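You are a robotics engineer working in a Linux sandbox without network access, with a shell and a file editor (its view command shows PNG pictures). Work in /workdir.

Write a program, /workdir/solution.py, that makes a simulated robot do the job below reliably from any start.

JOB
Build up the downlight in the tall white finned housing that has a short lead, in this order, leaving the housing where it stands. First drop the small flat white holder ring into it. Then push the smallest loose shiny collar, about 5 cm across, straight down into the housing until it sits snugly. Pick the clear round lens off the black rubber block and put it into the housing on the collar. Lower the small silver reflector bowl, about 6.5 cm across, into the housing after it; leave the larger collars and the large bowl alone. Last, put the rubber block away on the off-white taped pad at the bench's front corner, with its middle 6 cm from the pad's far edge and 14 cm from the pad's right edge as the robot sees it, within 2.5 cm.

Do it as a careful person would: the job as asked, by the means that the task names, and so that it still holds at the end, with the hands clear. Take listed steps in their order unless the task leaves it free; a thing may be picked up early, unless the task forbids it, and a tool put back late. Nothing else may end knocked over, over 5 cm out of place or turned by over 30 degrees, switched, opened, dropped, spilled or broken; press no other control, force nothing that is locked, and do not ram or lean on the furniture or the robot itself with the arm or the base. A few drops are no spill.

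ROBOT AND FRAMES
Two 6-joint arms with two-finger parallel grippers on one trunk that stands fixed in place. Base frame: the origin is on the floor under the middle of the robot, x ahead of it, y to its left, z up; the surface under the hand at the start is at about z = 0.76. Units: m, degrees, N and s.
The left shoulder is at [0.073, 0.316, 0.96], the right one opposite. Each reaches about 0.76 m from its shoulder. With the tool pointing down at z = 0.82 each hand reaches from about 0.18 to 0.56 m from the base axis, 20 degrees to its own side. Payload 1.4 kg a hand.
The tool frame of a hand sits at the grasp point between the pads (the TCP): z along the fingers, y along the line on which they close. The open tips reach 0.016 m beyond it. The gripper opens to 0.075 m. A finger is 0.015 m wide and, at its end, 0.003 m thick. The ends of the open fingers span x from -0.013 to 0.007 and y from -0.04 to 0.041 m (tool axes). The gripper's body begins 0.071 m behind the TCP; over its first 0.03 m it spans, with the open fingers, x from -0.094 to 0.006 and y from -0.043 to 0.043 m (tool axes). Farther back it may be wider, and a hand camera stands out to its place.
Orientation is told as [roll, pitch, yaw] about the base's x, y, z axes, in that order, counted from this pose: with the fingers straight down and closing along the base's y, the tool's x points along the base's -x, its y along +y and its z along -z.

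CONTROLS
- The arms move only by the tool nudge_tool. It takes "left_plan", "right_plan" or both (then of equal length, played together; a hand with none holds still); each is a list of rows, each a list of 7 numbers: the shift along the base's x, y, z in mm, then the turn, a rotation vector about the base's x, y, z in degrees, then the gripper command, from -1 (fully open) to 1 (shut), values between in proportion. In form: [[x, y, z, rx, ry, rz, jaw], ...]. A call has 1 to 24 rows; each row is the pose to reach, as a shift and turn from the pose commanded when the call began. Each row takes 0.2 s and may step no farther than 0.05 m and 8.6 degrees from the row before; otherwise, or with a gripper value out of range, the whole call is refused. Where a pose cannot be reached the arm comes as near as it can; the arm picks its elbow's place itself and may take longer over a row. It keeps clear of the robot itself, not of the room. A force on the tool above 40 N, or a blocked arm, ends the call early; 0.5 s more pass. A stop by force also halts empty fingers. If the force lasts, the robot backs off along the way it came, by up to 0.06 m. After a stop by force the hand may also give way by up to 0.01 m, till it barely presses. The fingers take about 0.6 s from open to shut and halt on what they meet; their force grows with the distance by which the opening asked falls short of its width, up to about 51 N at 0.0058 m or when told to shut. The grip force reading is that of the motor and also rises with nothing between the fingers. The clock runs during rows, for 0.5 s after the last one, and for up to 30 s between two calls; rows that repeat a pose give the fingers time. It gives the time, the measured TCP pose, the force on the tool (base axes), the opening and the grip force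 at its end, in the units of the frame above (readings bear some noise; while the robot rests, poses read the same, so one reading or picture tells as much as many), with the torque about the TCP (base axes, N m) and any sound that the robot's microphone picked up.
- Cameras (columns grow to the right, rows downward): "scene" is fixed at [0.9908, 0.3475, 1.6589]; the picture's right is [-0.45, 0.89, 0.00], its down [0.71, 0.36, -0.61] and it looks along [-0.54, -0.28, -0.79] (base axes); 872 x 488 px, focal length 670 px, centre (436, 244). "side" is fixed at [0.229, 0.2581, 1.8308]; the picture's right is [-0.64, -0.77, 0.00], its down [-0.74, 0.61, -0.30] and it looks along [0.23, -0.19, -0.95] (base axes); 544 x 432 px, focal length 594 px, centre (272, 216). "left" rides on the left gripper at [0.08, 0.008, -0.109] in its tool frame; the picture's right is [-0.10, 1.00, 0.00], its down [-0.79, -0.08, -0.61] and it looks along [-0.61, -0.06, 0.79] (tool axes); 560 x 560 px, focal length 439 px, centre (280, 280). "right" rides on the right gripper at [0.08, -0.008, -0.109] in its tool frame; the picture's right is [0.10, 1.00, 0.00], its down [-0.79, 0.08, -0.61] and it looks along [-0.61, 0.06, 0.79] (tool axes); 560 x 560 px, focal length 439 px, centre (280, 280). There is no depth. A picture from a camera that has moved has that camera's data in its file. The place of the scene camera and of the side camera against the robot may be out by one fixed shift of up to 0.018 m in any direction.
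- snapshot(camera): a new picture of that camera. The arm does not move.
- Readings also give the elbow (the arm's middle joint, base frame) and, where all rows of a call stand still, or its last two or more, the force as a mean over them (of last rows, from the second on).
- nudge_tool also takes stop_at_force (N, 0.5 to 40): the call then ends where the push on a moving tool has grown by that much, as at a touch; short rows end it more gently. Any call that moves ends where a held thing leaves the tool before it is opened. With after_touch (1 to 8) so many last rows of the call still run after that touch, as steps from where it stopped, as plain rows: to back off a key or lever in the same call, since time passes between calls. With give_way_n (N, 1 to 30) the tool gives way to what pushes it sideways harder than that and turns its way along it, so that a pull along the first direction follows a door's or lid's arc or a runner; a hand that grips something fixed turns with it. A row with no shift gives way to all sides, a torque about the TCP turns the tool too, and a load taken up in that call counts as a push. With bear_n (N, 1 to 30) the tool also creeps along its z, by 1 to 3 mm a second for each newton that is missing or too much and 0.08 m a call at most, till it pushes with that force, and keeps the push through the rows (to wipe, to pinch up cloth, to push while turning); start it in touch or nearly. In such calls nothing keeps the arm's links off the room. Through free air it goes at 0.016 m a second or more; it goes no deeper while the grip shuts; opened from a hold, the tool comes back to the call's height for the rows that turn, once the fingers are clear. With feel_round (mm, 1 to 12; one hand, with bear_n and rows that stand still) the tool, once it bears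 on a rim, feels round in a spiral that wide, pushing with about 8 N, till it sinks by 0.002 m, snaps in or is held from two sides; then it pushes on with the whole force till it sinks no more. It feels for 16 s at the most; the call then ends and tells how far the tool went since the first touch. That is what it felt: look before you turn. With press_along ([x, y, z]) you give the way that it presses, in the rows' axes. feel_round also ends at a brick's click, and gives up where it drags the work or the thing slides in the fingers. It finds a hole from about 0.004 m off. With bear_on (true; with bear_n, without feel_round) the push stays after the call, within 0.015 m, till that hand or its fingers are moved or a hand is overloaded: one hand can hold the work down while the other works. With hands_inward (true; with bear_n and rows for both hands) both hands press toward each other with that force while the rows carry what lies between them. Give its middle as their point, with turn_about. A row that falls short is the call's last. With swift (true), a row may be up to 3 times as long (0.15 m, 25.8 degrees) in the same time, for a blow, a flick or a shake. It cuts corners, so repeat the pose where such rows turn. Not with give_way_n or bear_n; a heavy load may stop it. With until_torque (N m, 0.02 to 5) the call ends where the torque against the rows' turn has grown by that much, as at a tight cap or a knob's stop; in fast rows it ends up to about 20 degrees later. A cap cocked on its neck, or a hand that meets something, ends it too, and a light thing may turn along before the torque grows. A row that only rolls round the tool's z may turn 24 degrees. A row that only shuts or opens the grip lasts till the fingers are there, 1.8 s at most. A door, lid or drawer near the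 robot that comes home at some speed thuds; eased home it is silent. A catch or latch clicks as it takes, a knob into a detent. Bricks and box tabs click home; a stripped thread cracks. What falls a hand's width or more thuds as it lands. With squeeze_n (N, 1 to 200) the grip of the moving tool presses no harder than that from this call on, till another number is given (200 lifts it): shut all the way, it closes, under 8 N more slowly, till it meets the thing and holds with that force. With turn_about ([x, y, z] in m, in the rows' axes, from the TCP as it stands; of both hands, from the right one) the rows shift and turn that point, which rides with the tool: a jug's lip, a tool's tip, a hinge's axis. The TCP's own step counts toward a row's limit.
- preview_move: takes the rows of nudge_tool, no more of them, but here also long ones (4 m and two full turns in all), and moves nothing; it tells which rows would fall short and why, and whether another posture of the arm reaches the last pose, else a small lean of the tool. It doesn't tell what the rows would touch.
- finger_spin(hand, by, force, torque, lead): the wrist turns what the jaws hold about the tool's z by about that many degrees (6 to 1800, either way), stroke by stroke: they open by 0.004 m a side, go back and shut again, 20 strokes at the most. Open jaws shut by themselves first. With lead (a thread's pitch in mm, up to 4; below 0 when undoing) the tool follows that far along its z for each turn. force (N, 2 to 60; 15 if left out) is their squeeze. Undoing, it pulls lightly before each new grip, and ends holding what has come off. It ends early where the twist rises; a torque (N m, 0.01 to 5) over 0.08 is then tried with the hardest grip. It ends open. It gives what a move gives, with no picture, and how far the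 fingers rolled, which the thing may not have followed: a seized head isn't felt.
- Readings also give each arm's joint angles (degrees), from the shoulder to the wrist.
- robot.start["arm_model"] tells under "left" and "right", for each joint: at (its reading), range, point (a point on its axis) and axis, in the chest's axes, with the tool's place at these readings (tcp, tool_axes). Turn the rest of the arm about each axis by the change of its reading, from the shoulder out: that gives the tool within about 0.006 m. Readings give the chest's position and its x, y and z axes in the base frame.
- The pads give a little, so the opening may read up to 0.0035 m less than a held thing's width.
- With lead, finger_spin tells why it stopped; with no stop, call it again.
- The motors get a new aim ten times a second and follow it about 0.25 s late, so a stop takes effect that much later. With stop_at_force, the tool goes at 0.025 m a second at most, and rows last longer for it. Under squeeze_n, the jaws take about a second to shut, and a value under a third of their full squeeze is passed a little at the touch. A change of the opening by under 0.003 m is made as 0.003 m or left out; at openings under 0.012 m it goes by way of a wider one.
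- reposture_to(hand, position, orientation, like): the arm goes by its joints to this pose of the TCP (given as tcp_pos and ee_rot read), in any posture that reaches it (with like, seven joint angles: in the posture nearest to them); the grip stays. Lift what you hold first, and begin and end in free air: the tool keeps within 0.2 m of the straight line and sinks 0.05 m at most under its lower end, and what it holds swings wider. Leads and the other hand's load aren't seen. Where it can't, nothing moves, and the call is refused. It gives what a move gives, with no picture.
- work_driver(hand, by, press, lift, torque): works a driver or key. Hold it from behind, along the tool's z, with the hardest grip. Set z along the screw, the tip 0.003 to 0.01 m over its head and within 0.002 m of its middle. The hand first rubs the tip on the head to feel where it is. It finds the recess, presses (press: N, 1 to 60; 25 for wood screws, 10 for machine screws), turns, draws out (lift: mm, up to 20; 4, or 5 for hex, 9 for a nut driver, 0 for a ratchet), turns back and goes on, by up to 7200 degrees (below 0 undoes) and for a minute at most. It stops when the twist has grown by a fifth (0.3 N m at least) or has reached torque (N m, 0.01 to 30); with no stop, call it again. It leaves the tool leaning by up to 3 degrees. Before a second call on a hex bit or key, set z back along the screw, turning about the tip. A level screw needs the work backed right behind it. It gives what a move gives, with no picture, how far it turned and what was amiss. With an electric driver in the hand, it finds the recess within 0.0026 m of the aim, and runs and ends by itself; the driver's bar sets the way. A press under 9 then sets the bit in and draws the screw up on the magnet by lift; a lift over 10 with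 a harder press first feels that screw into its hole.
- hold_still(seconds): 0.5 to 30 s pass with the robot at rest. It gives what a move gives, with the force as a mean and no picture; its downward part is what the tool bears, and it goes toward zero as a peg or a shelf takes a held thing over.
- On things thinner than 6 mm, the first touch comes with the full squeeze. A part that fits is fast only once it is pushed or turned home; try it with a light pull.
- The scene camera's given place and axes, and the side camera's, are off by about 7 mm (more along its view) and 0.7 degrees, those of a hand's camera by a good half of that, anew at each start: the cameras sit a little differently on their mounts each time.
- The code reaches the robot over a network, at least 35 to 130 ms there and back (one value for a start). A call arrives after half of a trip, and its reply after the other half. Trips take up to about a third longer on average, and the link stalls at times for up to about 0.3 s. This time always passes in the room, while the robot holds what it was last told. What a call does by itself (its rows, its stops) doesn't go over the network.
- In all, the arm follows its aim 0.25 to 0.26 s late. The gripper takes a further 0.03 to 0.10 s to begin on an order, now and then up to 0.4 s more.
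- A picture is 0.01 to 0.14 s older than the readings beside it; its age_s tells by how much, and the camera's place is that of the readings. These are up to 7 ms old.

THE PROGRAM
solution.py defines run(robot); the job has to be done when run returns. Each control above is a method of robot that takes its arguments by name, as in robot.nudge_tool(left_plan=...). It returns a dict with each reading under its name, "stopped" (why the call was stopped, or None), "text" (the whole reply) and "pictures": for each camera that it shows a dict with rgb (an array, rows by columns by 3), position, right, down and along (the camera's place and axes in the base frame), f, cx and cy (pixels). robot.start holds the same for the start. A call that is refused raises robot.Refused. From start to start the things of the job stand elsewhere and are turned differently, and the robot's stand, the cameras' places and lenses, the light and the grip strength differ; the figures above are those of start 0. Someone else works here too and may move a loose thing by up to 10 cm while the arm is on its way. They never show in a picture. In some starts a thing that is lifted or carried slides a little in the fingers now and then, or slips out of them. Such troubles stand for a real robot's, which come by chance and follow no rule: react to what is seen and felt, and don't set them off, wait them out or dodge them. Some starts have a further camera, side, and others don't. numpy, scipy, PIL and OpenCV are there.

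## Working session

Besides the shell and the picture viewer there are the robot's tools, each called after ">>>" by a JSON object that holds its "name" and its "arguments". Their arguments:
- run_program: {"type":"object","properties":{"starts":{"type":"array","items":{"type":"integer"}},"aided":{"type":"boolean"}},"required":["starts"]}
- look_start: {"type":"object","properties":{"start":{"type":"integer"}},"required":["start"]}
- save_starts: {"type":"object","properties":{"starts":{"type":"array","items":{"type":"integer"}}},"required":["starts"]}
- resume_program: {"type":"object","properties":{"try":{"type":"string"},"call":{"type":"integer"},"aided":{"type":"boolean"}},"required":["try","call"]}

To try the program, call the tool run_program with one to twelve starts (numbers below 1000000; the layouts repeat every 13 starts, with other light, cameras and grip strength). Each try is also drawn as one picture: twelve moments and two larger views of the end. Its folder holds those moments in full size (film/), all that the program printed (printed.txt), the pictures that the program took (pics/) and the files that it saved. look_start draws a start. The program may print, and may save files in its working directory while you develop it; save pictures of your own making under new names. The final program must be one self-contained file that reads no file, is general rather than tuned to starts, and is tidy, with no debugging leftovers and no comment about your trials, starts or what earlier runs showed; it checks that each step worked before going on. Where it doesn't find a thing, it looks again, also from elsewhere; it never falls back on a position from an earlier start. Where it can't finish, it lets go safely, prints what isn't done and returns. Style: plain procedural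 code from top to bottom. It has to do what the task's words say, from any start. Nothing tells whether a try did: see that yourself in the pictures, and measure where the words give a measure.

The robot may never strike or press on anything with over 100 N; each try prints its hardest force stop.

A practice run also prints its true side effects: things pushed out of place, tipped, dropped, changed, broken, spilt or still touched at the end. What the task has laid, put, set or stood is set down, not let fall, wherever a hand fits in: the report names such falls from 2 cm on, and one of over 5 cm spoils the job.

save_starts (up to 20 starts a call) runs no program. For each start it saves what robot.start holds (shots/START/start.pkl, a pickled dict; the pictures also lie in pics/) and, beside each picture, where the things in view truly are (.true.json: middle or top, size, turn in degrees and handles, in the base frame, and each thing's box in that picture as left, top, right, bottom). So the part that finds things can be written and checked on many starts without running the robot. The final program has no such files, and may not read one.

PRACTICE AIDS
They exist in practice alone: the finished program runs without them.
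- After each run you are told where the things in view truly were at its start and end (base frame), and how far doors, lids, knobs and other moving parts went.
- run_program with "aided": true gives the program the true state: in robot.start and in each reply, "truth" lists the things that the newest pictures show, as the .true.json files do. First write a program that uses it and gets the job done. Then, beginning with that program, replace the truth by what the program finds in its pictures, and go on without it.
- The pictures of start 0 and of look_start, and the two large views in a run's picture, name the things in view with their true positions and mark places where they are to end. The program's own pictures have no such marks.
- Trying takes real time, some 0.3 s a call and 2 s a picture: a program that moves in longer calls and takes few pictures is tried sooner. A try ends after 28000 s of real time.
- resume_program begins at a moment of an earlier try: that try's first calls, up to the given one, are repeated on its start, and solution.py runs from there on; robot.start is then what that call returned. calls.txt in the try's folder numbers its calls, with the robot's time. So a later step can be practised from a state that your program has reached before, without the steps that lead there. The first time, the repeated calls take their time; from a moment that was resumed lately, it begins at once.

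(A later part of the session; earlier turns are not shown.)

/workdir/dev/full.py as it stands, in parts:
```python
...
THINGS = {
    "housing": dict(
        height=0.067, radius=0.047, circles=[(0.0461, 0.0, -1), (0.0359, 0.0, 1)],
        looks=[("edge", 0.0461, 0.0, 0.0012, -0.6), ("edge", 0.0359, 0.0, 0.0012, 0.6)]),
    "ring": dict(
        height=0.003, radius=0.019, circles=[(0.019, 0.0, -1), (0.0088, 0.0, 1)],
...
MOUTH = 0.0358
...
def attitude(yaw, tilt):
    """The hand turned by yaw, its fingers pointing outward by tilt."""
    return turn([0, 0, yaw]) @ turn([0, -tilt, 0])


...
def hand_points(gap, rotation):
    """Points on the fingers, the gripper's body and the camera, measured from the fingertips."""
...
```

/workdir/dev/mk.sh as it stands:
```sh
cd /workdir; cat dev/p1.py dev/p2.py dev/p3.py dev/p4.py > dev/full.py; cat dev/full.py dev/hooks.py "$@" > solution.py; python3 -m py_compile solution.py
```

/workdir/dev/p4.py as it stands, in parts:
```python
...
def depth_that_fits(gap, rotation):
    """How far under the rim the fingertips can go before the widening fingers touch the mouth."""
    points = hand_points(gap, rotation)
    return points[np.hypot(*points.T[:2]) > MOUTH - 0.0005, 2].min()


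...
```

```bash
cd /workdir; cat dev/p4.py; cat dev/hooks.py
```

```text
# ---------------------------------------------------------------- finding things

def fixed_views(site):
    """New pictures from the fixed cameras, shifted to agree with what the hand has measured."""
    views = {}
    for camera, shift in site["shifts"].items():
        views[camera] = as_view(site["robot"].snapshot(camera=camera)["pictures"][camera])
        views[camera]["position"] += shift
    return views


def levels(name):
    """The heights at which the top of a loose thing can be."""
    top = BENCH + THINGS[name]["height"]
    return [top + BLOCK[2], top] if name == "lens" else [top]


def survey(site, views):
    """Lists where each thing still on the bench may be, the likeliest place first, and notes the clear cases."""
    places, taken = {}, []
    for name in site["loose"]:
        hits = [hit for view in views for top in levels(name) for hit in search(view, name, top, *WORK_AREA)]
        places[name] = []
        for score, place in sorted(hits, key=lambda hit: -hit[0]):
            near = min(level_distance(place, site[side]["shoulder"]) for side in site["hands"][name]) < REACH
            if near and all(level_distance(place, other) > 0.035 for other in places[name] + taken):
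                if score > 0.8 and not places[name]:
                    site["places"][name] = place
                    taken.append(place)
                places[name].append(place)
    return places


def confirm(arm, view, name, guess, span, level=True):
    """Measures a standing thing from the hand. As it stands level, its seeming tilt tells how the hand leans."""
    found = measure(view, name, guess, span, tilt=4.0 if level else 1.5)
    correction = turn(-found["tilt"])
    found["top"] = view["tcp"] + correction @ (found["top"] - view["tcp"])
    if found["quality"] < 0.55 or min(abs(found["top"][2] - top) for top in levels(name)) > 0.028:
        return None
    if level:
        arm["lean"] = correction @ arm["lean"]
    return found


def bench_view(arm):
    """The hand's picture without what it holds."""
    view = hand_view(arm)
    if not arm["calibrated"] and view["gap"] > 0.05 and not arm["load"]:
        arm["calibrated"] = calibrate_mount(arm, view)
        view = hand_view(arm) if arm["calibrated"] else view
    return hide(view, arm["load"]["name"], tip_pose(arm)[0] + arm["load"]["offset"]) if arm["load"] else view


def locate(arm, site, name):
    """Finds a thing on the bench, moving the hand to one outlook after another till it shows. None if it doesn't."""
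    for outlook in OUTLOOKS:
        if outlook:
            look_at(arm, arm["shoulder"] * FLAT + turn([0, 0, outlook[0] * arm["inward"]]) @ [outlook[1], 0, BENCH + 0.1])
        views = list(fixed_views(site).values()) + ([bench_view(arm)] if outlook else [])
        for place in survey(site, views)[name][:2]:
            if level_distance(place, arm["shoulder"]) > REACH:
                continue
            look_at(arm, place)
            view = bench_view(arm)
            hits = sorted((hit for top in levels(name) for hit in search(view, name, top, place[:2] - 0.17, place[:2] + 0.17)),
                          key=lambda hit: -hit[0])
            for guess, span in [(near, 0.006) for _, near in hits[:2]] + [(place, 0.035)]:
                found = confirm(arm, view, name, guess, span, level=name == "housing")
                if found:
                    site["places"][name] = found["top"]
                    return found
    return None


def register(site, housing):
    """Shifts the fixed cameras so that they see the housing where the hand has measured it."""
    for camera, view in fixed_views(site).items():
        hits = search(view, "housing", levels("housing")[0], housing[:2] - 0.11, housing[:2] + 0.11)
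        if hits and level_distance(hits[0][1], housing) < 0.05:
            site["shifts"][camera] = site["shifts"][camera] + (housing - hits[0][1]) * FLAT


# ---------------------------------------------------------------- picking up and setting down

def grip_attitude(arm, site, name, top, yaw, tilt, swings):
    """The attitude nearest to the wished one that the arm reaches and that keeps the hand off the other things."""
    depth, gap = THINGS[name]["grip"][:2]
    others = [(site["places"][other], THINGS[other]["radius"]) for other in site["loose"]
              if other != name and other in site["places"]]
    options = []
    for swing in swings:
        for change in (0, -6, 6, -12, 12, 18):
            rotation = attitude(yaw + swing, tilt + change)
            points = top - depth * UP + hand_points(gap, rotation)
            room = min([np.maximum(np.hypot(*(points - place).T[:2]) - radius, points[:, 2] - place[2] - 0.008).min()
                        for place, radius in others] + [1.0])
            options.append((abs(swing) / 30 + abs(change) / 4 + max(0, 0.012 - room) * 800, rotation))
    for _, rotation in sorted(options, key=lambda option: option[0]):
        if inverse(arm, top + 0.036 * UP, rotation)[1] and inverse(arm, top - depth * UP, rotation)[1]:
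            return rotation
    raise RuntimeError(f"the {name} is out of reach")


def holds(arm, name):
    return abs(reading(arm, "finger_gap") - THINGS[name]["grip"][3]) < 0.0033


def see_load(arm, view):
    """Measures how the held thing sits in the fingers. Returns its tilt."""
    load, tip = arm["load"], tip_pose(arm)[0]
    found = measure(view, load["name"], tip + load["offset"], 0.008, depth=0.008, tilt=6.0)
    if not holds(arm, load["name"]):
        raise RuntimeError(f"the {load['name']} is no longer in the fingers")
    if found["quality"] < 0.45:
        raise RuntimeError(f"the {load['name']} sits badly in the fingers")
    load["offset"] = found["top"] - tip
    return found["tilt"]


def take(arm, site, name, found, tilt):
    """Picks a thing up, looking at it anew at each stage of the way down, and checks that it came along."""
    depth, entry, squeeze, _ = THINGS[name]["grip"]
    top, yaw, swings = found["top"], bearing(arm, found["top"]), (0, 20, -20, 40, -40, 65, -65, 90, -90)
    tilt = max(tilt, least_tilt(arm, top))
    if name == "block" or name == "lens" and top[2] > BENCH + BLOCK[2] / 2 + 0.003:
        if name == "lens":
            found = measure(hide(bench_view(arm), "lens", top), "block", top - 0.003 * UP, 0.003, depth=0.004, tilt=1.0)
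        yaw, swings = yaw + (found["yaw"] - yaw + 90) % 180 - 90, (0, 12, -12)
    rotation = grip_attitude(arm, site, name, top, yaw, tilt, swings)
    set_gap(arm, max(entry, 0.052))
    travel(arm, top + 0.036 * UP, rotation)
    for height, span in ((0.011, 0.025), (-depth, 0.008)):
        found = confirm(arm, bench_view(arm), name, top, span)
        if not found or not arm["calibrated"]:
            raise RuntimeError(f"the {name} is not to be seen under the hand")
        top = found["top"]
        if entry < 0.052 and height > 0:
            set_gap(arm, entry)
        move(arm, top + height * UP, rotation)
        settle(arm, top + height * UP, 0.002, tries=3)
    set_gap(arm, squeeze, squeeze_n=15)
    if not holds(arm, name):
        set_gap(arm, entry)
        raise RuntimeError(f"the fingers missed the {name}")
    arm["load"] = dict(name=name, offset=top - tip_pose(arm)[0], origin=top, rotation=rotation)
    move(arm, tip_pose(arm)[0] + 0.02 * UP, rotation)
    see_load(arm, hand_view(arm))


def lower_till_borne(arm, tip, rotation):
    """Goes down to where the load should touch and on in small steps till it does, then takes the push off."""
    move(arm, tip + 0.005 * UP, rotation)
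    settle(arm, tip + 0.005 * UP, 0.002, tries=2)
    for beyond in np.arange(0.006, 0.03, 0.005):
        trim(arm, tip - beyond * UP - tip_pose(arm)[0], 0.003)
        if tip_pose(arm)[0][2] - tip[2] + beyond > 0.006:
            break
    drive(arm, joint_angles(arm))


def release(arm, gap):
    set_gap(arm, gap)
    arm["load"] = None


def set_down(arm, top, rotation):
    tip = top - arm["load"]["offset"][2] * UP
    travel(arm, tip + 0.03 * UP, rotation)
    see_load(arm, hand_view(arm))
    lower_till_borne(arm, top - arm["load"]["offset"], rotation)
    release(arm, THINGS[arm["load"]["name"]]["grip"][1])
    rise(arm)


def let_go(arm):
    """Frees the hand after a mishap: what it still holds goes back to where it was taken from."""
    load = arm["load"]
    try:
        if load and abs(reading(arm, "finger_gap") - THINGS[load["name"]]["grip"][2]) > 0.0015:
            tip = load["origin"] - load["offset"]
            if level_distance(tip, tip_pose(arm)[0]) > 0.012:
                travel(arm, tip + 0.02 * UP, load["rotation"])
            lower_till_borne(arm, tip, load["rotation"])
            release(arm, THINGS[load["name"]]["grip"][1])
    except (RuntimeError, arm["robot"].Refused) as trouble:
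        print("while setting it back:", trouble)
    arm["load"] = None
    rise(arm)
    set_gap(arm, FULL_GAP)


# ---------------------------------------------------------------- the housing

def depth_that_fits(gap, rotation):
    """How far under the rim the fingertips can go before the widening fingers touch the mouth."""
    points = hand_points(gap, rotation)
    return points[np.hypot(*points.T[:2]) > MOUTH - 0.0005, 2].min()


def line_up(arm, site, rotation):
    """Brings the held part level and centred just over the housing's mouth. Returns the rim's middle and the attitude."""
    load, rim = arm["load"], site["places"]["housing"]
    height = THINGS[load["name"]]["height"]
    travel(arm, rim + (height + 0.018) * UP - load["offset"], rotation)
    for _ in range(7):
        view = hand_view(arm)
        tilt = see_load(arm, view)
        found = confirm(arm, hide(view, load["name"], tip_pose(arm)[0] + load["offset"]), "housing", rim, 0.02)
        if not found:
            found = locate(arm, site, "housing")
            if not found:
                raise RuntimeError("the housing is not to be seen")
            rim = found["top"]
            rotation = attitude(bearing(arm, rim), least_tilt(arm, rim, load["tilt"]))
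            travel(arm, rim + (height + 0.018) * UP - load["offset"], rotation)
            continue
        rim = site["places"]["housing"] = found["top"]
        load["offset"] = turn(-found["tilt"]) @ load["offset"]
        tip, facing = tip_pose(arm)
        wanted, askew = rim + (height + 0.005) * UP - load["offset"], tilt - found["tilt"]
        if np.linalg.norm(askew) > 4 and inverse(arm, wanted + 0.01 * UP, turn(-askew) @ facing)[1]:
            rotation, load["offset"] = turn(-askew) @ facing, turn(-askew) @ load["offset"]
            move(arm, rim + (height + 0.01) * UP - load["offset"], rotation)
        elif np.linalg.norm(askew) > (14 if height < 0.01 else 8):
            raise RuntimeError(f"the {load['name']} hangs askew")
        elif np.linalg.norm(wanted - tip) > 0.006:
            move(arm, wanted, rotation)
            settle(arm, wanted, 0.0008)
        elif level_distance(wanted, tip) > 0.0012:
            settle(arm, wanted, 0.0007)
        else:
            return rim, facing
    raise RuntimeError(f"the {load['name']} would not line up with the housing")


def put_in(arm, site, name):
    """Takes the held part down into the housing, to its seat or as far as the fingers fit, and lets it go there."""
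    load, rim, thing = arm["load"], site["places"]["housing"], THINGS[name]
    rotation = attitude(bearing(arm, rim), least_tilt(arm, rim, load["tilt"]))
    opening = thing["grip"][1] if name == "reflector" else float(reading(arm, "finger_gap")) + 0.005
    for _ in range(4):
        rim, rotation = line_up(arm, site, rotation)
        mouth = rim + thing["height"] * UP - load["offset"]
        seat = rim - thing["seat"] * UP - load["offset"]
        end = seat * FLAT + max(seat[2], rim[2] - depth_that_fits(opening, rotation)) * UP
        trim(arm, mouth - 0.008 * UP - tip_pose(arm)[0], 0.0016)
        if settle(arm, mouth - 0.008 * UP, 0.002, tries=2) > 0.005:
            continue
        if name == "reflector":
            lower_till_borne(arm, end, rotation)
        else:
            move(arm, end + 0.001 * UP, rotation)
            settle(arm, end, 0.0015, tries=3)
        if tip_pose(arm)[0][2] - end[2] < 0.008:
            release(arm, opening)
            move(arm, end * FLAT + (rim[2] + 0.015) * UP, rotation)
            return rotation
    raise RuntimeError(f"the {name} would not go into the housing")


def press_collar(arm, site):
    """Pushes the collar straight down with the shut fingertips, harder if it is not home at once."""
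    rim = site["places"]["housing"]
    rotation = attitude(bearing(arm, rim), least_tilt(arm, rim))
    travel(arm, rim + 0.035 * UP, rotation)
    found = confirm(arm, hand_view(arm), "housing", rim, 0.02)
    if not found:
        raise RuntimeError("the housing is not to be seen under the hand")
    rim = site["places"]["housing"] = found["top"]
    home = rim - THINGS["collar"]["seat"] * UP
    set_gap(arm, 0.0)
    move(arm, home + 0.006 * UP, rotation)
    settle(arm, home + 0.006 * UP, 0.002, tries=2)
    for force in (15, 30):
        arm["reply"] = arm["robot"].nudge_tool(**{arm["side"] + "_plan": [[0] * 6 + [1]] * 18}, bear_n=force,
                                               press_along=[0, 0, -1])
        if tip_pose(arm)[0][2] < home[2] + 0.002:
            break
    arm["aim"] = joint_angles(arm)
    move(arm, rim + 0.015 * UP, rotation)


def lies_in_housing(arm, site, name):
    """Looks down into the housing: is the part there, level and at the depth of its seat?"""
    for _ in range(2):
        look_at(arm, site["places"]["housing"], into=True)
        view = hand_view(arm)
        housing = measure(view, "housing", site["places"]["housing"], 0.035)
        if housing["quality"] > 0.5:
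            break
        if not locate(arm, site, "housing"):
            return False
    axis = turn(housing["tilt"]) @ UP
    mouth = np.zeros_like(view["free"])
    cv2.fillConvexPoly(mouth, project(view, housing["top"] + MOUTH * ring_of(36)).astype(np.int32), 1)
    view["free"] &= mouth
    seat = housing["top"] - THINGS[name]["seat"] * axis
    part = measure(view, name, seat, 0.009, depth=0.004)
    return part["quality"] > 0.4 and abs((part["top"] - seat) @ axis) < 0.007


def build_in(arm, site, name):
    """Gets one part into the housing, starting over after a miss or a slip. Returns whether it lies there."""
    for _ in range(TRIES):
        carried = False
        try:
            found = locate(arm, site, name)
            if not found:
                return False
            tilt = max(least_tilt(arm, site["places"]["housing"]), least_tilt(arm, found["top"]))
            take(arm, site, name, found, tilt)
            arm["load"]["tilt"], carried = tilt, True
            site["places"].pop(name)
            put_in(arm, site, name)
            if name == "collar":
                press_collar(arm, site)
        except (RuntimeError, arm["robot"].Refused) as trouble:
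            print(f"{name}: {trouble}")
            let_go(arm)
        if carried and lies_in_housing(arm, site, name):
            site["loose"].remove(name)
            return True
    return False


# ---------------------------------------------------------------- the block

def block_and_goal(site, views):
    """The block's place and its goal on the pad, as the mean over the pictures that show both."""
    pairs = []
    for view in views:
        goal = pad_goal(view)
        hits = [measure(view, "block", place, 0.008, depth=0.0, tilt=0.01)
                for _, place in search(view, "block", levels("block")[0], *WORK_AREA)[:3]]
        hits = [hit["top"] for hit in hits if hit["quality"] > 0.7]
        if hits and goal is not None:
            pairs.append((hits[0], goal))
    return np.mean(pairs, 0) if pairs else None


def put_block_away(site):
    """Carries the block to the pad, measures where it has come to lie and moves it again till that is right."""
    left, right = site["left"], site["right"]
    site["loose"].append("block")
    rest(left, -30)
    for _ in range(TRIES):
        pair = block_and_goal(site, fixed_views(site).values())
        if pair is None:
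            return False
        block, goal = pair
        if level_distance(block, goal) < 0.011:
            return True
        arm = left if least_tilt(left, goal) < 42 else right
        shoulder = -30 if arm is left else 40
        try:
            if arm is right and joint_angles(arm)[0] < 20:
                rest(arm, joint_angles(arm)[0])
                rest(arm, shoulder)
            found = locate(arm, site, "block")
            if not found:
                return False
            tilt = max(least_tilt(arm, goal), least_tilt(arm, found["top"]))
            take(arm, site, "block", found, tilt)
            origin = arm["load"]["origin"]
            shift = origin - block if level_distance(origin, block) < 0.03 else (origin - block) * UP
            set_down(arm, goal + shift + BLOCK[2] * UP, attitude(bearing(arm, goal), tilt))
        except (RuntimeError, arm["robot"].Refused) as trouble:
            print(f"block: {trouble}")
            let_go(arm)
        rest(arm, shoulder)
    return False


# ---------------------------------------------------------------- the job

def run(robot):
    left, right = new_arm(robot, "left"), new_arm(robot, "right")
    left["inward"], right["inward"] = -1, 1
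    site = dict(robot=robot, left=left, right=right, places={}, loose=["housing", "ring", "reflector", "lens", "collar"],
                hands={name: ["left", "right"] if name == "block" else ["left"] for name in THINGS},
                shifts={camera: np.zeros(3) for camera in ("scene", "side") if camera in robot.start["pictures"]})
    to_do = PARTS + ["block"]
    try:
        if tip_pose(right)[0][1] > -0.25:
            rest(right, joint_angles(right)[0])
        housing = locate(left, site, "housing")
        if housing:
            register(site, housing["top"])
            while to_do and (put_block_away(site) if to_do[0] == "block" else build_in(left, site, to_do[0])):
                to_do.pop(0)
    except (RuntimeError, robot.Refused) as trouble:
        print("stopped:", trouble)
    if to_do:
        for arm in (left, right):
            if arm["load"] or arm is left:
                let_go(arm)
        print("not done:", ", ".join(to_do))
    else:
        print("done")


# ======== development hooks
import pickle, time as _time, traceback
np.set_printoptions(precision=1,suppress=True,linewidth=200)
LOG=[]; _R={}
NM=dict(housing='downlight housing',ring='holder ring',collar='reflector collar',lens='lens',reflector='reflector',block='rubber block')
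_as_view=as_view
def as_view(picture):
    v=_as_view(picture); v['jpg']=cv2.imencode('.png',np.asarray(picture['rgb'],'u1'))[1]; v['id']=_R['n']=_R.get('n',0)+1; return v
_measure=measure
def measure(view,name,guess,span,depth=.016,tilt=3.):
    f=_measure(view,name,guess,span,depth,tilt)
    import sys; who=sys._getframe(1).f_code.co_name
    rel=(f['top']-view['tcp'])*1e3 if 'tcp' in view else ''
    print(f'   [{len(LOG)}] {who} {name}',f['top']*1e3,'d',(f['top']-guess)*1e3,'tilt',f['tilt'][:2],'yaw %.0f'%f['yaw'] if name=='block' else '','q %.2f'%f['quality'])
    LOG.append(dict(tag=who+' '+name,name=name,found=dict(f),args=(guess,span,depth,tilt),view={k:(np.packbits(v) if k=='free' else v) for k,v in view.items() if k!='grey'}))
    return f
def _wrap(fn,after=None):
    f=globals()[fn]
    def g(*a,**k):
        arm=a[0] if 'side' in a[0] else a[0]['left']
        print(f"> {fn} {[x for x in a[1:] if isinstance(x,(str,int,float))]} t={arm['reply']['time']} call={_R['calls']}")
        try: r=f(*a,**k)
        except Exception as e:
            print('< raised',fn,repr(e)); raise
        if after: after(arm,a,r)
        return r
    globals()[fn]=g
def _tip(arm,a,r): print('<  tip',tip_pose(arm)[0]*1e3,'gap',reading(arm,'finger_gap')*1e3,'F',reading(arm,'wrist_force'),r if isinstance(r,(bool,np.bool_)) else '')
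for _f in ('locate','take','put_in','let_go','set_down','build_in','put_block_away','line_up'): _wrap(_f)
for _f in ('press_collar','lies_in_housing','lower_till_borne','calibrate_mount'): _wrap(_f,_tip)
_release=release
def release(arm,gap):
    load=arm['load']; print('  release',load['name'],'top',(tip_pose(arm)[0]+load['offset'])*1e3,'off',load['offset']*1e3); _truth(arm,load['name']); _release(arm,gap); _truth(arm,load['name'])
def _truth(arm,n):
    if 'truth' in arm['reply'] and _R.get('truth',True):
        T={x['name']:x for x in arm['robot'].snapshot(camera=arm['side'])['truth']}
        for k in (n,'housing'):
            t=T.get(NM[k]); print('  TRUE',k,t and (t['centre'],t.get('tilt'),t.get('foot_top_z')))
_bg=block_and_goal
def block_and_goal(site,views):
    r=_bg(site,views); print('  block/goal',None if r is None else (r*1e3).ravel()); return r
class _Count:
    def __init__(s,r): s.r=r
    def __getattr__(s,k):
        a=getattr(s.r,k)
        if k in ('start','Refused'): return a
        def g(**kw):
            _R['calls']+=1; _R['pics']+=k=='snapshot'; o=a(**kw)
            if kw.get('bear_n'): print('  bear',o['left_tcp_pos'],o['left_wrist_force'],o['stopped'])
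            return o
        return g
_run=run
def run(robot):
    _R.update(calls=0,pics=0); t=_time.time()
    try: _run(_Count(robot))
    finally:
        pickle.dump(LOG,open('log.pkl','wb'))
        print('\n'*0+'calls',_R['calls'],'pics',_R['pics'],'real %.0f s'%(_time.time()-t),'cpu %.0f'%_time.process_time())
```

```bash
cd /workdir; python3 - <<'E'
import re
s=open('dev/p4.py').read()
s=s.replace('''    points = hand_points(gap, rotation)
    return points[np.hypot(*points.T[:2]) > MOUTH - 0.0005, 2].min()''','''    points = hand_points(gap, rotation)
    radii = np.hypot(*points.T[:2])
    return points[(radii > MOUTH - 0.0005) & (radii < THINGS["housing"]["radius"] + 0.008), 2].min()''')
open('dev/p4.py','w').write(s)
E
sh dev/mk.sh; python3 - <<'E'
import sys; sys.path.insert(0,'/workdir/dev')
from full import *
for g in (0.042,0.056,0.0486,0.02):
    print(g,[round(1e3*depth_that_fits(g,attitude(0,t)),1) for t in (23,29,35,41,45)])
E
cat dev/show.py dev/view.py dev/data.py
```

```text
0.042 [np.float64(28.7), np.float64(25.3), np.float64(21.8), np.float64(19.1), np.float64(17.0)]
0.056 [np.float64(15.8), np.float64(13.9), np.float64(12.0), np.float64(10.0), np.float64(9.2)]
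0.0486 [np.float64(24.1), np.float64(20.9), np.float64(18.5), np.float64(16.0), np.float64(14.1)]
0.02 [np.float64(43.4), np.float64(37.5), np.float64(32.4), np.float64(27.4), np.float64(24.0)]
import sys; sys.path.insert(0,'dev')
from view import *
from core import *
def draw(l,crop=(120,400,130,430),K=1.5):
    v=l['view']; im=cv2.resize(v['rgb'],None,fx=K,fy=K,interpolation=cv2.INTER_CUBIC)
    im=(255*(im/255.)**.8).astype('u1')
    if 'c' in l:
        R=turn([*l['t'],0])
        for r,h,_ in THINGS[l['name']]['circles']:
            for u in (project(v,l['c']+(r*ring_of(36)+h*UP)@R.T)+.5)*K: cv2.circle(im,(int(u[0]),int(u[1])),1,(255,0,0),-1)
    if crop: im=im[int(crop[0]*K):int(crop[1]*K),int(crop[2]*K):int(crop[3]*K)].copy()
    cv2.putText(im,l['tag'],(4,14),0,.5,(255,255,0),1)
    return im
if __name__=='__main__':
    L=pickle.load(open(glob.glob(f'runs/{sys.argv[1]}*')[0]+'/log.pkl','rb'))
    if len(sys.argv)==2: print([(i,l['tag']) for i,l in enumerate(L)])
    else:
        idx=eval(sys.argv[2]); kw=eval(sys.argv[3]) if len(sys.argv)>3 else {}
        cols=kw.pop('cols',3)
        mont([draw(L[i],**kw) for i in idx],cols=cols)
import pickle,cv2,numpy as np,sys,glob
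def mont(ims,cols=3,size=None,out='/tmp/m.png',gamma=1):
    if size: ims=[cv2.resize(i,(size,int(size*i.shape[0]/i.shape[1])),interpolation=cv2.INTER_AREA if size<i.shape[1] else cv2.INTER_CUBIC) for i in ims]
    h=max(i.shape[0] for i in ims); w=max(i.shape[1] for i in ims)
    cols=min(cols,len(ims)); rows=(len(ims)+cols-1)//cols
    m=np.zeros((rows*h,cols*w,3),np.uint8)
    for k,i in enumerate(ims):
        if i.ndim==2: i=np.dstack([i]*3)
        m[k//cols*h:k//cols*h+i.shape[0],k%cols*w:k%cols*w+i.shape[1]]=i
    if gamma!=1: m=(255*(m/255.)**gamma).astype(np.uint8)
    cv2.imwrite(out,m[...,::-1])
import sys; sys.path.insert(0,'dev')
import pickle,json,glob,numpy as np,os
from view import *
np.set_printoptions(precision=2,suppress=True,linewidth=200)
NM=dict(housing='downlight housing',ring='holder ring',collar='reflector collar',lens='lens',reflector='reflector',block='rubber block',pad='taped work pad')
def load(s):
    S=pickle.load(open(f'shots/{s}/start.pkl','rb')); T={}
    for f in [f for k in STARTS if k%13==s%13 for f in glob.glob(f'shots/{k}/pics/*.true.json')]:
        for t in json.load(open(f))['things']: T[t['name']]=t
    return S,T
STARTS=sorted(int(d) for d in os.listdir('shots'))
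```

>>> {"name": "run_program", "arguments": {"starts": [1], "aided": true}}

```text
start 1: the program ran to its end; ended at 308 s after 353 calls; force stops 0; side effects: none; picture: runs/018_start1/film.png
truly, at the start (base frame, m): holder ring middle [0.569, 0.35, 0.762], turned 107.0 degrees; downlight housing middle [0.547, 0.088, 0.794], turned -76.0 degrees; reflector collar middle [0.36, 0.04, 0.774], turned -90.0 degrees; first housing mouth top [0.547, 0.088, 0.775], turned -68.0 degrees; lens middle [0.34, 0.14, 0.785], turned -90.0 degrees; reflector middle [0.38, 0.24, 0.776], turned -90.0 degrees; rubber block middle [0.34, 0.14, 0.772], turned -90.0 degrees; taped work pad top [0.334, -0.182, 0.762], turned -90.0 degrees; right torque collar middle [0.325, -0.305, 0.971], turned to 60.0 degrees (shut 0.0, open 200.0); electric screwdriver middle [0.326, -0.305, 1.085], turned -60.0 degrees; right driver bit middle [0.324, -0.305, 0.917], turned to -0.0 degrees (shut 0.0, open 360.0); right start lever middle [0.338, -0.326, 1.057], turned to -0.0 degrees (shut 0.0, open 4.0); tissue paper middle [0.264, -0.215, 0.762], its own corners [[0.224, -0.196, 0.762], [0.245, -0.255, 0.762], [0.303, -0.233, 0.762], [0.282, -0.175, 0.762]], 100% lying open; tissue paper middle [0.31, 0.356, 0.762], its own corners [[0.301, 0.353, 0.764], [0.306, 0.347, 0.76], [0.319, 0.358, 0.76], [0.313, 0.365, 0.76]], 100% lying open; small downlight housing middle [0.491, -0.169, 0.783], turned -90.0 degrees; large reflector collar middle [0.368, 0.702, 0.78], turned -22.0 degrees
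truly, at the end (base frame, m): holder ring middle [0.547, 0.09, 0.778], turned 84.0 degrees; downlight housing middle [0.547, 0.088, 0.794], turned -76.0 degrees; reflector collar middle [0.352, 0.044, 0.774], turned -90.0 degrees; first housing mouth top [0.547, 0.088, 0.775], turned -68.0 degrees; reflector middle [0.38, 0.24, 0.776], turned -90.0 degrees; rubber block middle [0.34, 0.143, 0.772], turned -90.0 degrees; taped work pad top [0.334, -0.182, 0.762], turned -90.0 degrees; large reflector collar middle [0.368, 0.702, 0.78], turned -22.0 degrees; large reflector bowl middle [0.432, 0.778, 0.782], turned -42.0 degrees; electric screwdriver middle [0.326, -0.305, 1.085], turned -60.0 degrees; right start lever middle [0.338, -0.326, 1.057], turned to -0.0 degrees (shut 0.0, open 4.0); large reflector collar middle [0.54, 0.675, 0.78], turned -17.0 degrees; right torque collar middle [0.325, -0.305, 0.971], turned to 60.0 degrees (shut 0.0, open 200.0); large reflector collar middle [0.512, 0.583, 0.78], turned -28.0 degrees; yellow screwdriver middle [0.362, 0.941, 0.771], turned 12.0 degrees; right driver bit middle [0.324, -0.305, 0.917], turned to -0.0 degrees (shut 0.0, open 360.0)
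truly, parts that move: right torque collar turns from 0 (shut) to 200 (open) degrees: 60 at the start, 60 to 60 on the way, 60 at the end; right driver bit turns from 0 (shut) to 360 (open) degrees: -0 at the start, -0 to -0 on the way, -0 at the end; right start lever turns from 0 (shut) to 4 (open) degrees: -0 at the start, -0 to -0 on the way, -0 at the end; first housing left screw turns from 1800 (shut) to 0 (open) degrees: -0 at the start, -0 to -0 on the way, -0 at the end
take block [514.4 672.7 791.3] d [0.6 1.3 2.2] tilt [-0.1 -0. ] yaw -18 q 0.35
   [73] confirm lens [522.2 679.  791.7] d [ 8.4  7.6 -0.4] tilt [ 1.4 -1.2]  q 0.60
   [74] confirm lens [523.  676.7 787.6] d [ 1.8 -1.1 -3.7] tilt [0.6 1. ]  q 0.57
< raised take RuntimeError('the fingers missed the lens')
lens: the fingers missed the lens
> let_go [] t=259.4 call=300
> locate ['lens'] t=262.4 call=302
   [75] confirm lens [523.8 667.8 794.4] d [-4.2 -5.2  7.4] tilt [-0.5 -0. ]  q 0.66
> take ['lens', 27] t=264.8 call=306
   [76] take block [523.7 666.1 791.6] d [-0.  -2.9 -0.7] tilt [0.  0.1] yaw 5 q 0.37
   [77] confirm lens [535.6 677.7 782.2] d [ 12.    8.6 -13.1] tilt [2.5 0.1]  q 0.43
< raised take RuntimeError('the lens is not to be seen under the hand')
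lens: the lens is not to be seen under the hand
> let_go [] t=269.8 call=311
> locate ['lens'] t=272.8 call=313
   [78] confirm lens [531.2 674.8 780.4] d [ 3.2  3.3 -6.6] tilt [-0.1 -0.2]  q 0.61
> take ['lens', 29] t=275.2 call=317
   [79] take block [535.2 674.2 779. ] d [ 4.5 -1.   1.6] tilt [-0. -0.] yaw -81 q 0.42
   [80] confirm lens [536.3 677.5 781.3] d [5.6 2.4 0.9] tilt [0.6 0.2]  q 0.40
< raised take RuntimeError('the lens is not to be seen under the hand')
lens: the lens is not to be seen under the hand
> let_go [] t=280.5 call=323
> locate ['lens'] t=283.1 call=325
   [81] confirm lens [213.6 696.6 743. ] d [-25.4  12.6 -20. ] tilt [0. 0.]  q 0.17
   [82] confirm lens [352.5 701.2 793.2] d [-3.  -1.8  6.2] tilt [ 0.1 -0.1]  q 0.50
   [83] confirm lens [415.7 783.4 738.1] d [  9.2  11.4 -24.9] tilt [-0.3  0.2]  q 0.46
   [84] confirm lens [355.4 703.1 785.4] d [-9.6  8.6 -1.6] tilt [ 0.5 -0.4]  q 0.43
   [85] confirm lens [418.3 782.1 742.4] d [  8.8  13.1 -20.6] tilt [-0.3  0. ]  q 0.47
   [86] confirm lens [518.8 585.1 752.5] d [  8.8   0.6 -10.5] tilt [ 0.  -0.2]  q 0.53
   [87] confirm lens [355.7 695.4 795.8] d [1.2 9.9 8.8] tilt [ 0.2 -0.7]  q 0.57
> take ['lens', 23] t=294.6 call=340
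   [88] take block [353.9 695.  791.1] d [-0.   0.3 -1.2] tilt [-0.1  0. ] yaw -1 q 0.33
   [89] confirm lens [362.1 707.7 779.5] d [  8.1  13.  -15.9] tilt [-0.8 -2. ]  q 0.56
   [90] confirm lens [366.8 707.2 772.4] d [ 7.2 -1.6 -6.9] tilt [0.7 2.5]  q 0.43
< raised take RuntimeError('the lens is not to be seen under the hand')
lens: the lens is not to be seen under the hand
> let_go [] t=303.3 call=350
> let_go [] t=306.4 call=352
not done: lens, reflector, block
calls 353 pics 106 real 406 s cpu 30
```

```bash
cd /workdir; head -120 runs/018_start1/printed.txt | cut -c1-200
```

```text
> locate ['housing'] t=0.0 call=1
> calibrate_mount [] t=7.2 call=7
<  tip [483.5 113.5 963. ] gap 75.0 F [-12.4   6.4  -5.5] False
   [0] confirm housing [547.3  85.5 828.7] d [-1.7  0.5  1.7] tilt [-0.3 -0.8]  q 0.94
> build_in ['ring'] t=7.2 call=9
> locate ['ring'] t=7.2 call=9
> calibrate_mount [] t=12.0 call=14
<  tip [521.8 352.  907.1] gap 75.0 F [-1.5  1.1 -1.2] True
   [1] confirm ring [569.4 350.6 763.7] d [-0.6  0.1  0.7] tilt [0.3 0.2]  q 1.00
> take ['ring', 23] t=12.0 call=15
   [2] confirm ring [569.4 349.9 764.1] d [-0.5  0.1  0.3] tilt [ 0.8 -0.3]  q 1.00
   [3] confirm ring [569.1 349.1 764. ] d [-0.  -0.1 -0.1] tilt [-0. -0.]  q 1.00
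   [4] see_load ring [566.1 348.3 780.8] d [ 0.2 -1.   0.5] tilt [-0.1  1.4]  q 0.93
> put_in ['ring'] t=21.3 call=25
> line_up [] t=21.3 call=25
< raised line_up RuntimeError('stopped (left hand): the held thing left the tool; the commanded pose is now the measured one')
< raised put_in RuntimeError('stopped (left hand): the held thing left the tool; the commanded pose is now the measured one')
ring: stopped (left hand): the held thing left the tool; the commanded pose is now the measured one
> let_go [] t=24.6 call=28
> lower_till_borne [] t=27.4 call=31
<  tip [568.5 349.4 762.5] gap 0.0 F [ 1.1  0.4 -0.4] 
  release ring top [569.4 349.8 765.3] off [0.9 0.4 2.8]
  TRUE ring ([0.561, 0.206, 0.762], 0, [0.76, 0.763])
  TRUE housing ([0.547, 0.088, 0.794], 0, [0.76, 0.828])
  TRUE ring ([0.561, 0.206, 0.762], 0, [0.76, 0.763])
  TRUE housing ([0.547, 0.088, 0.794], 0, [0.76, 0.828])
> lies_in_housing ['ring'] t=34.3 call=39
   [5] lies_in_housing housing [547.5  84.1 829.4] d [ 2.5 -1.4  2.4] tilt [-0.7  0.3]  q 0.93
   [6] lies_in_housing ring [543.9  82.6 777.6] d [-3.3 -0.9 -2.8] tilt [-0.3 -0.4]  q 0.18
<  tip [591.8  84.5 910.6] gap 75.0 F [ 7.9 -2.3  1.9] False
> locate ['ring'] t=36.6 call=42
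   [7] confirm ring [561.2 205.7 764.4] d [-1.3  0.7  1.4] tilt [-0.2  0.3]  q 1.00
> take ['ring', 23] t=41.4 call=47
   [8] confirm ring [561.2 205.8 763.9] d [-1.  -0.3 -0.7] tilt [-0.7  0.1]  q 1.00
   [9] confirm ring [561.3 206.7 763.8] d [ 0.   0.1 -0.1] tilt [-0.1 -0.1]  q 1.00
   [10] see_load ring [556.7 208.  776.6] d [0.7 0.3 0.9] tilt [0.3 2.2]  q 0.99
> put_in ['ring'] t=54.3 call=60
> line_up [] t=54.3 call=60
   [11] see_load ring [541.3  87.7 847.6] d [-3.3  1.8  0.4] tilt [-2.3 -3.9]  q 0.60
   [12] confirm housing [547.7  87.  827.9] d [2.7 1.5 0.9] tilt [-0.  0.]  q 0.96
   [13] see_load ring [549.8  86.6 838.7] d [ 3.5 -0.8 -1.2] tilt [3.  4.9]  q 0.96
   [14] confirm housing [548.1  87.2 827.9] d [ 0.4  0.2 -0. ] tilt [ 0.1 -0.1]  q 0.96
   [15] see_load ring [547.5  87.  837.1] d [-0.6 -0.7 -0.9] tilt [0.1 0.1]  q 0.96
   [16] confirm housing [546.9  87.1 829. ] d [-1.1 -0.1  1.1] tilt [-0.8 -1. ]  q 0.82
  release ring top [546.7  86.5 803.3] off [-2.8  1.2  1.6]
  TRUE ring ([0.547, 0.089, 0.801], 0, [0.799, 0.802])
  TRUE housing ([0.547, 0.088, 0.794], 0, [0.76, 0.828])
  TRUE ring ([0.547, 0.089, 0.778], 0, [0.776, 0.779])
  TRUE housing ([0.547, 0.088, 0.794], 0, [0.76, 0.828])
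> lies_in_housing ['ring'] t=66.4 call=77
   [17] lies_in_housing housing [546.8  88.  830.6] d [0.3 0.6 1.5] tilt [0.5 0.6]  q 0.96
   [18] lies_in_housing ring [546.2  89.9 782.5] d [-0.1  1.4  0.9] tilt [0.3 0.5]  q 1.00
<  tip [593.7  88.7 921. ] gap 42.2 F [ 7.9 -2.8  0.7] True
> build_in ['collar'] t=69.4 call=81
> locate ['collar'] t=69.4 call=81
   [19] confirm collar [356.4  39.7 785.9] d [ 0.9 -0.3 -2.1] tilt [0.5 1.2]  q 0.90
> take ['collar', 23] t=74.6 call=87
   [20] confirm collar [358.2  37.3 789.4] d [-1.8 -1.   2.9] tilt [0.  1.3]  q 0.91
   [21] confirm collar [359.4  37.3 788.8] d [ 0.1  0.1 -0.5] tilt [-0.2 -0.1]  q 0.91
   [22] see_load collar [357.6  39.4 807.3] d [-0.2  0.3  0.7] tilt [1.  0.7]  q 0.94
> put_in ['collar'] t=84.2 call=97
> line_up [] t=84.2 call=97
   [23] see_load collar [544.2  87.  870.6] d [-0.1  0.1 -0.5] tilt [0.6 1. ]  q 0.68
   [24] confirm housing [547.   88.1 827.7] d [2.  2.6 0.7] tilt [ 0.1 -1.3]  q 0.69
   [25] see_load collar [545.1  88.9 859.1] d [-0.8  0.7  0.3] tilt [-0.9  0.4]  q 0.54
   [26] confirm housing [546.5  87.4 828.8] d [ 0.5 -0.6  1.2] tilt [ 0.1 -0.2]  q 0.71
   [27] see_load collar [555.8  84.4 853. ] d [ 9.5 -3.2 -7.9] tilt [-1.3 -3.8]  q 0.46
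   [28] confirm housing [546.1  86.8 828.8] d [-0.4 -0.6  0. ] tilt [-0.   0.1]  q 0.68
   [29] see_load collar [543.4  86.  872.6] d [-3.1  0.4  3.2] tilt [-3.3 -1.3]  q 0.35
< raised line_up RuntimeError('the collar sits badly in the fingers')
< raised put_in RuntimeError('the collar sits badly in the fingers')
collar: the collar sits badly in the fingers
> let_go [] t=94.6 call=112
> lower_till_borne [] t=99.5 call=117
<  tip [348.2  40.1 769.6] gap 51.0 F [ 0.3  0.3 -0.5] 
  release collar top [358.2  37.3 781.5] off [10.  -2.8 11.9]
  TRUE collar ([0.351, 0.043, 0.774], 1, [0.76, 0.789])
  TRUE housing ([0.547, 0.088, 0.794], 0, [0.76, 0.828])
  TRUE collar ([0.351, 0.043, 0.774], 0, [0.76, 0.788])
  TRUE housing ([0.547, 0.088, 0.794], 0, [0.76, 0.828])
> lies_in_housing ['collar'] t=109.3 call=129
   [30] lies_in_housing housing [545.9  88.  829.8] d [-0.2  1.2  1. ] tilt [0.6 1.1]  q 0.94
   [31] lies_in_housing collar [545.2  82.5 813.1] d [-0.3 -5.8  7.3] tilt [ 1.2 -1.8]  q 0.65
<  tip [594.2  87.3 916.1] gap 75.0 F [-3.7  0.2  0.5] False
> locate ['collar'] t=112.5 call=133
   [32] confirm collar [346.4  42.5 785.1] d [-0.1 -0.5 -2.9] tilt [0.4 1.3]  q 0.90
> take ['collar', 23] t=117.8 call=139
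   [33] confirm collar [349.   41.2 788.8] d [-1.  -0.2  3.1] tilt [0.1 1.6]  q 0.93
   [34] confirm collar [350.   40.8 789. ] d [-0.3 -0.3  0.1] tilt [-0. -0.]  q 0.92
   [35] see_load collar [350.3  41.  810.1] d [0.4 0.2 1.4] tilt [0.8 0.7]  q 0.94
> put_in ['collar'] t=128.8 call=151
> line_up [] t=128.8 call=151
   [36] see_load collar [553.7  85.3 863.4] d [ 9.  -0.7 -8.6] tilt [-1.  -1.9]  q 0.27
< raised line_up RuntimeError('the collar sits badly in the fingers')
< raised put_in RuntimeError('the collar sits badly in the fingers')
collar: the collar sits badly in the fingers
> let_go [] t=133.7 call=157
> lower_till_borne [] t=138.6 call=162
<  tip [351.2  39.9 770.3] gap 50.8 F [-2.2  1.5  0.7] 
  release collar top [349.9  40.8 789.4] off [-1.3  0.9 19.1]
  TRUE collar ([0.352, 0.044, 0.774], 0, [0.76, 0.788])
  TRUE housing ([0.547, 0.088, 0.794], 0, [0.76, 0.828])
  TRUE collar ([0.352, 0.044, 0.774], 0, [0.76, 0.788])
  TRUE housing ([0.547, 0.088, 0.794], 0, [0.76, 0.828])
> lies_in_housing ['collar'] t=146.0 call=171
   [37] lies_in_housing housing [548.8  87.9 828.6] d [3.8 2.4 1.6] tilt [ 0.6 -0.1]  q 0.93
   [38] lies_in_housing collar [548.7  82.5 810.6] d [-0.2 -5.7  6. ] tilt [2.2 4.4]  q 0.68
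<  tip [593.4  86.4 912.8] gap 74.80000000000001 F [3.  0.  1.1] True
> build_in ['lens'] t=149.3 call=175
> locate ['lens'] t=149.3 call=175
   [39] confirm lens [338.8 140.  785.7] d [-0.2 -0.5 -1.3] tilt [ 0.2 -0.4]  q 1.00
> take ['lens', 23] t=153.4 call=180
   [40] take block [341.  138.8 776.4] d [ 3.5 -0.6 -6.2] tilt [-0.1  0.1] yaw -0 q 0.94
   [41] confirm lens [339.6 137.  784.7] d [ 2.  -2.5 -0.9] tilt [ 0.8 -0.8]  q 1.00
   [42] confirm lens [339.4 136.7 785.6] d [0.5 0.4 0.9] tilt [ 0.1 -0.3]  q 1.00
   [43] see_load lens [338.  137.3 806.8] d [-1.6  1.1  0.9] tilt [-0.8 -1.1]  q 0.96
> put_in ['lens'] t=163.4 call=191
> line_up [] t=163.4 call=191
   [44] see_load lens [544.4  85.5 846.6] d [-0.2  0.2  0.3] tilt [-0.9 -0.3]  q 0.98
   [45] confirm housing [546.4  86.8 827.8] d [1.4 1.3 0.8] tilt [-0.9 -0.5]  q 0.77
```

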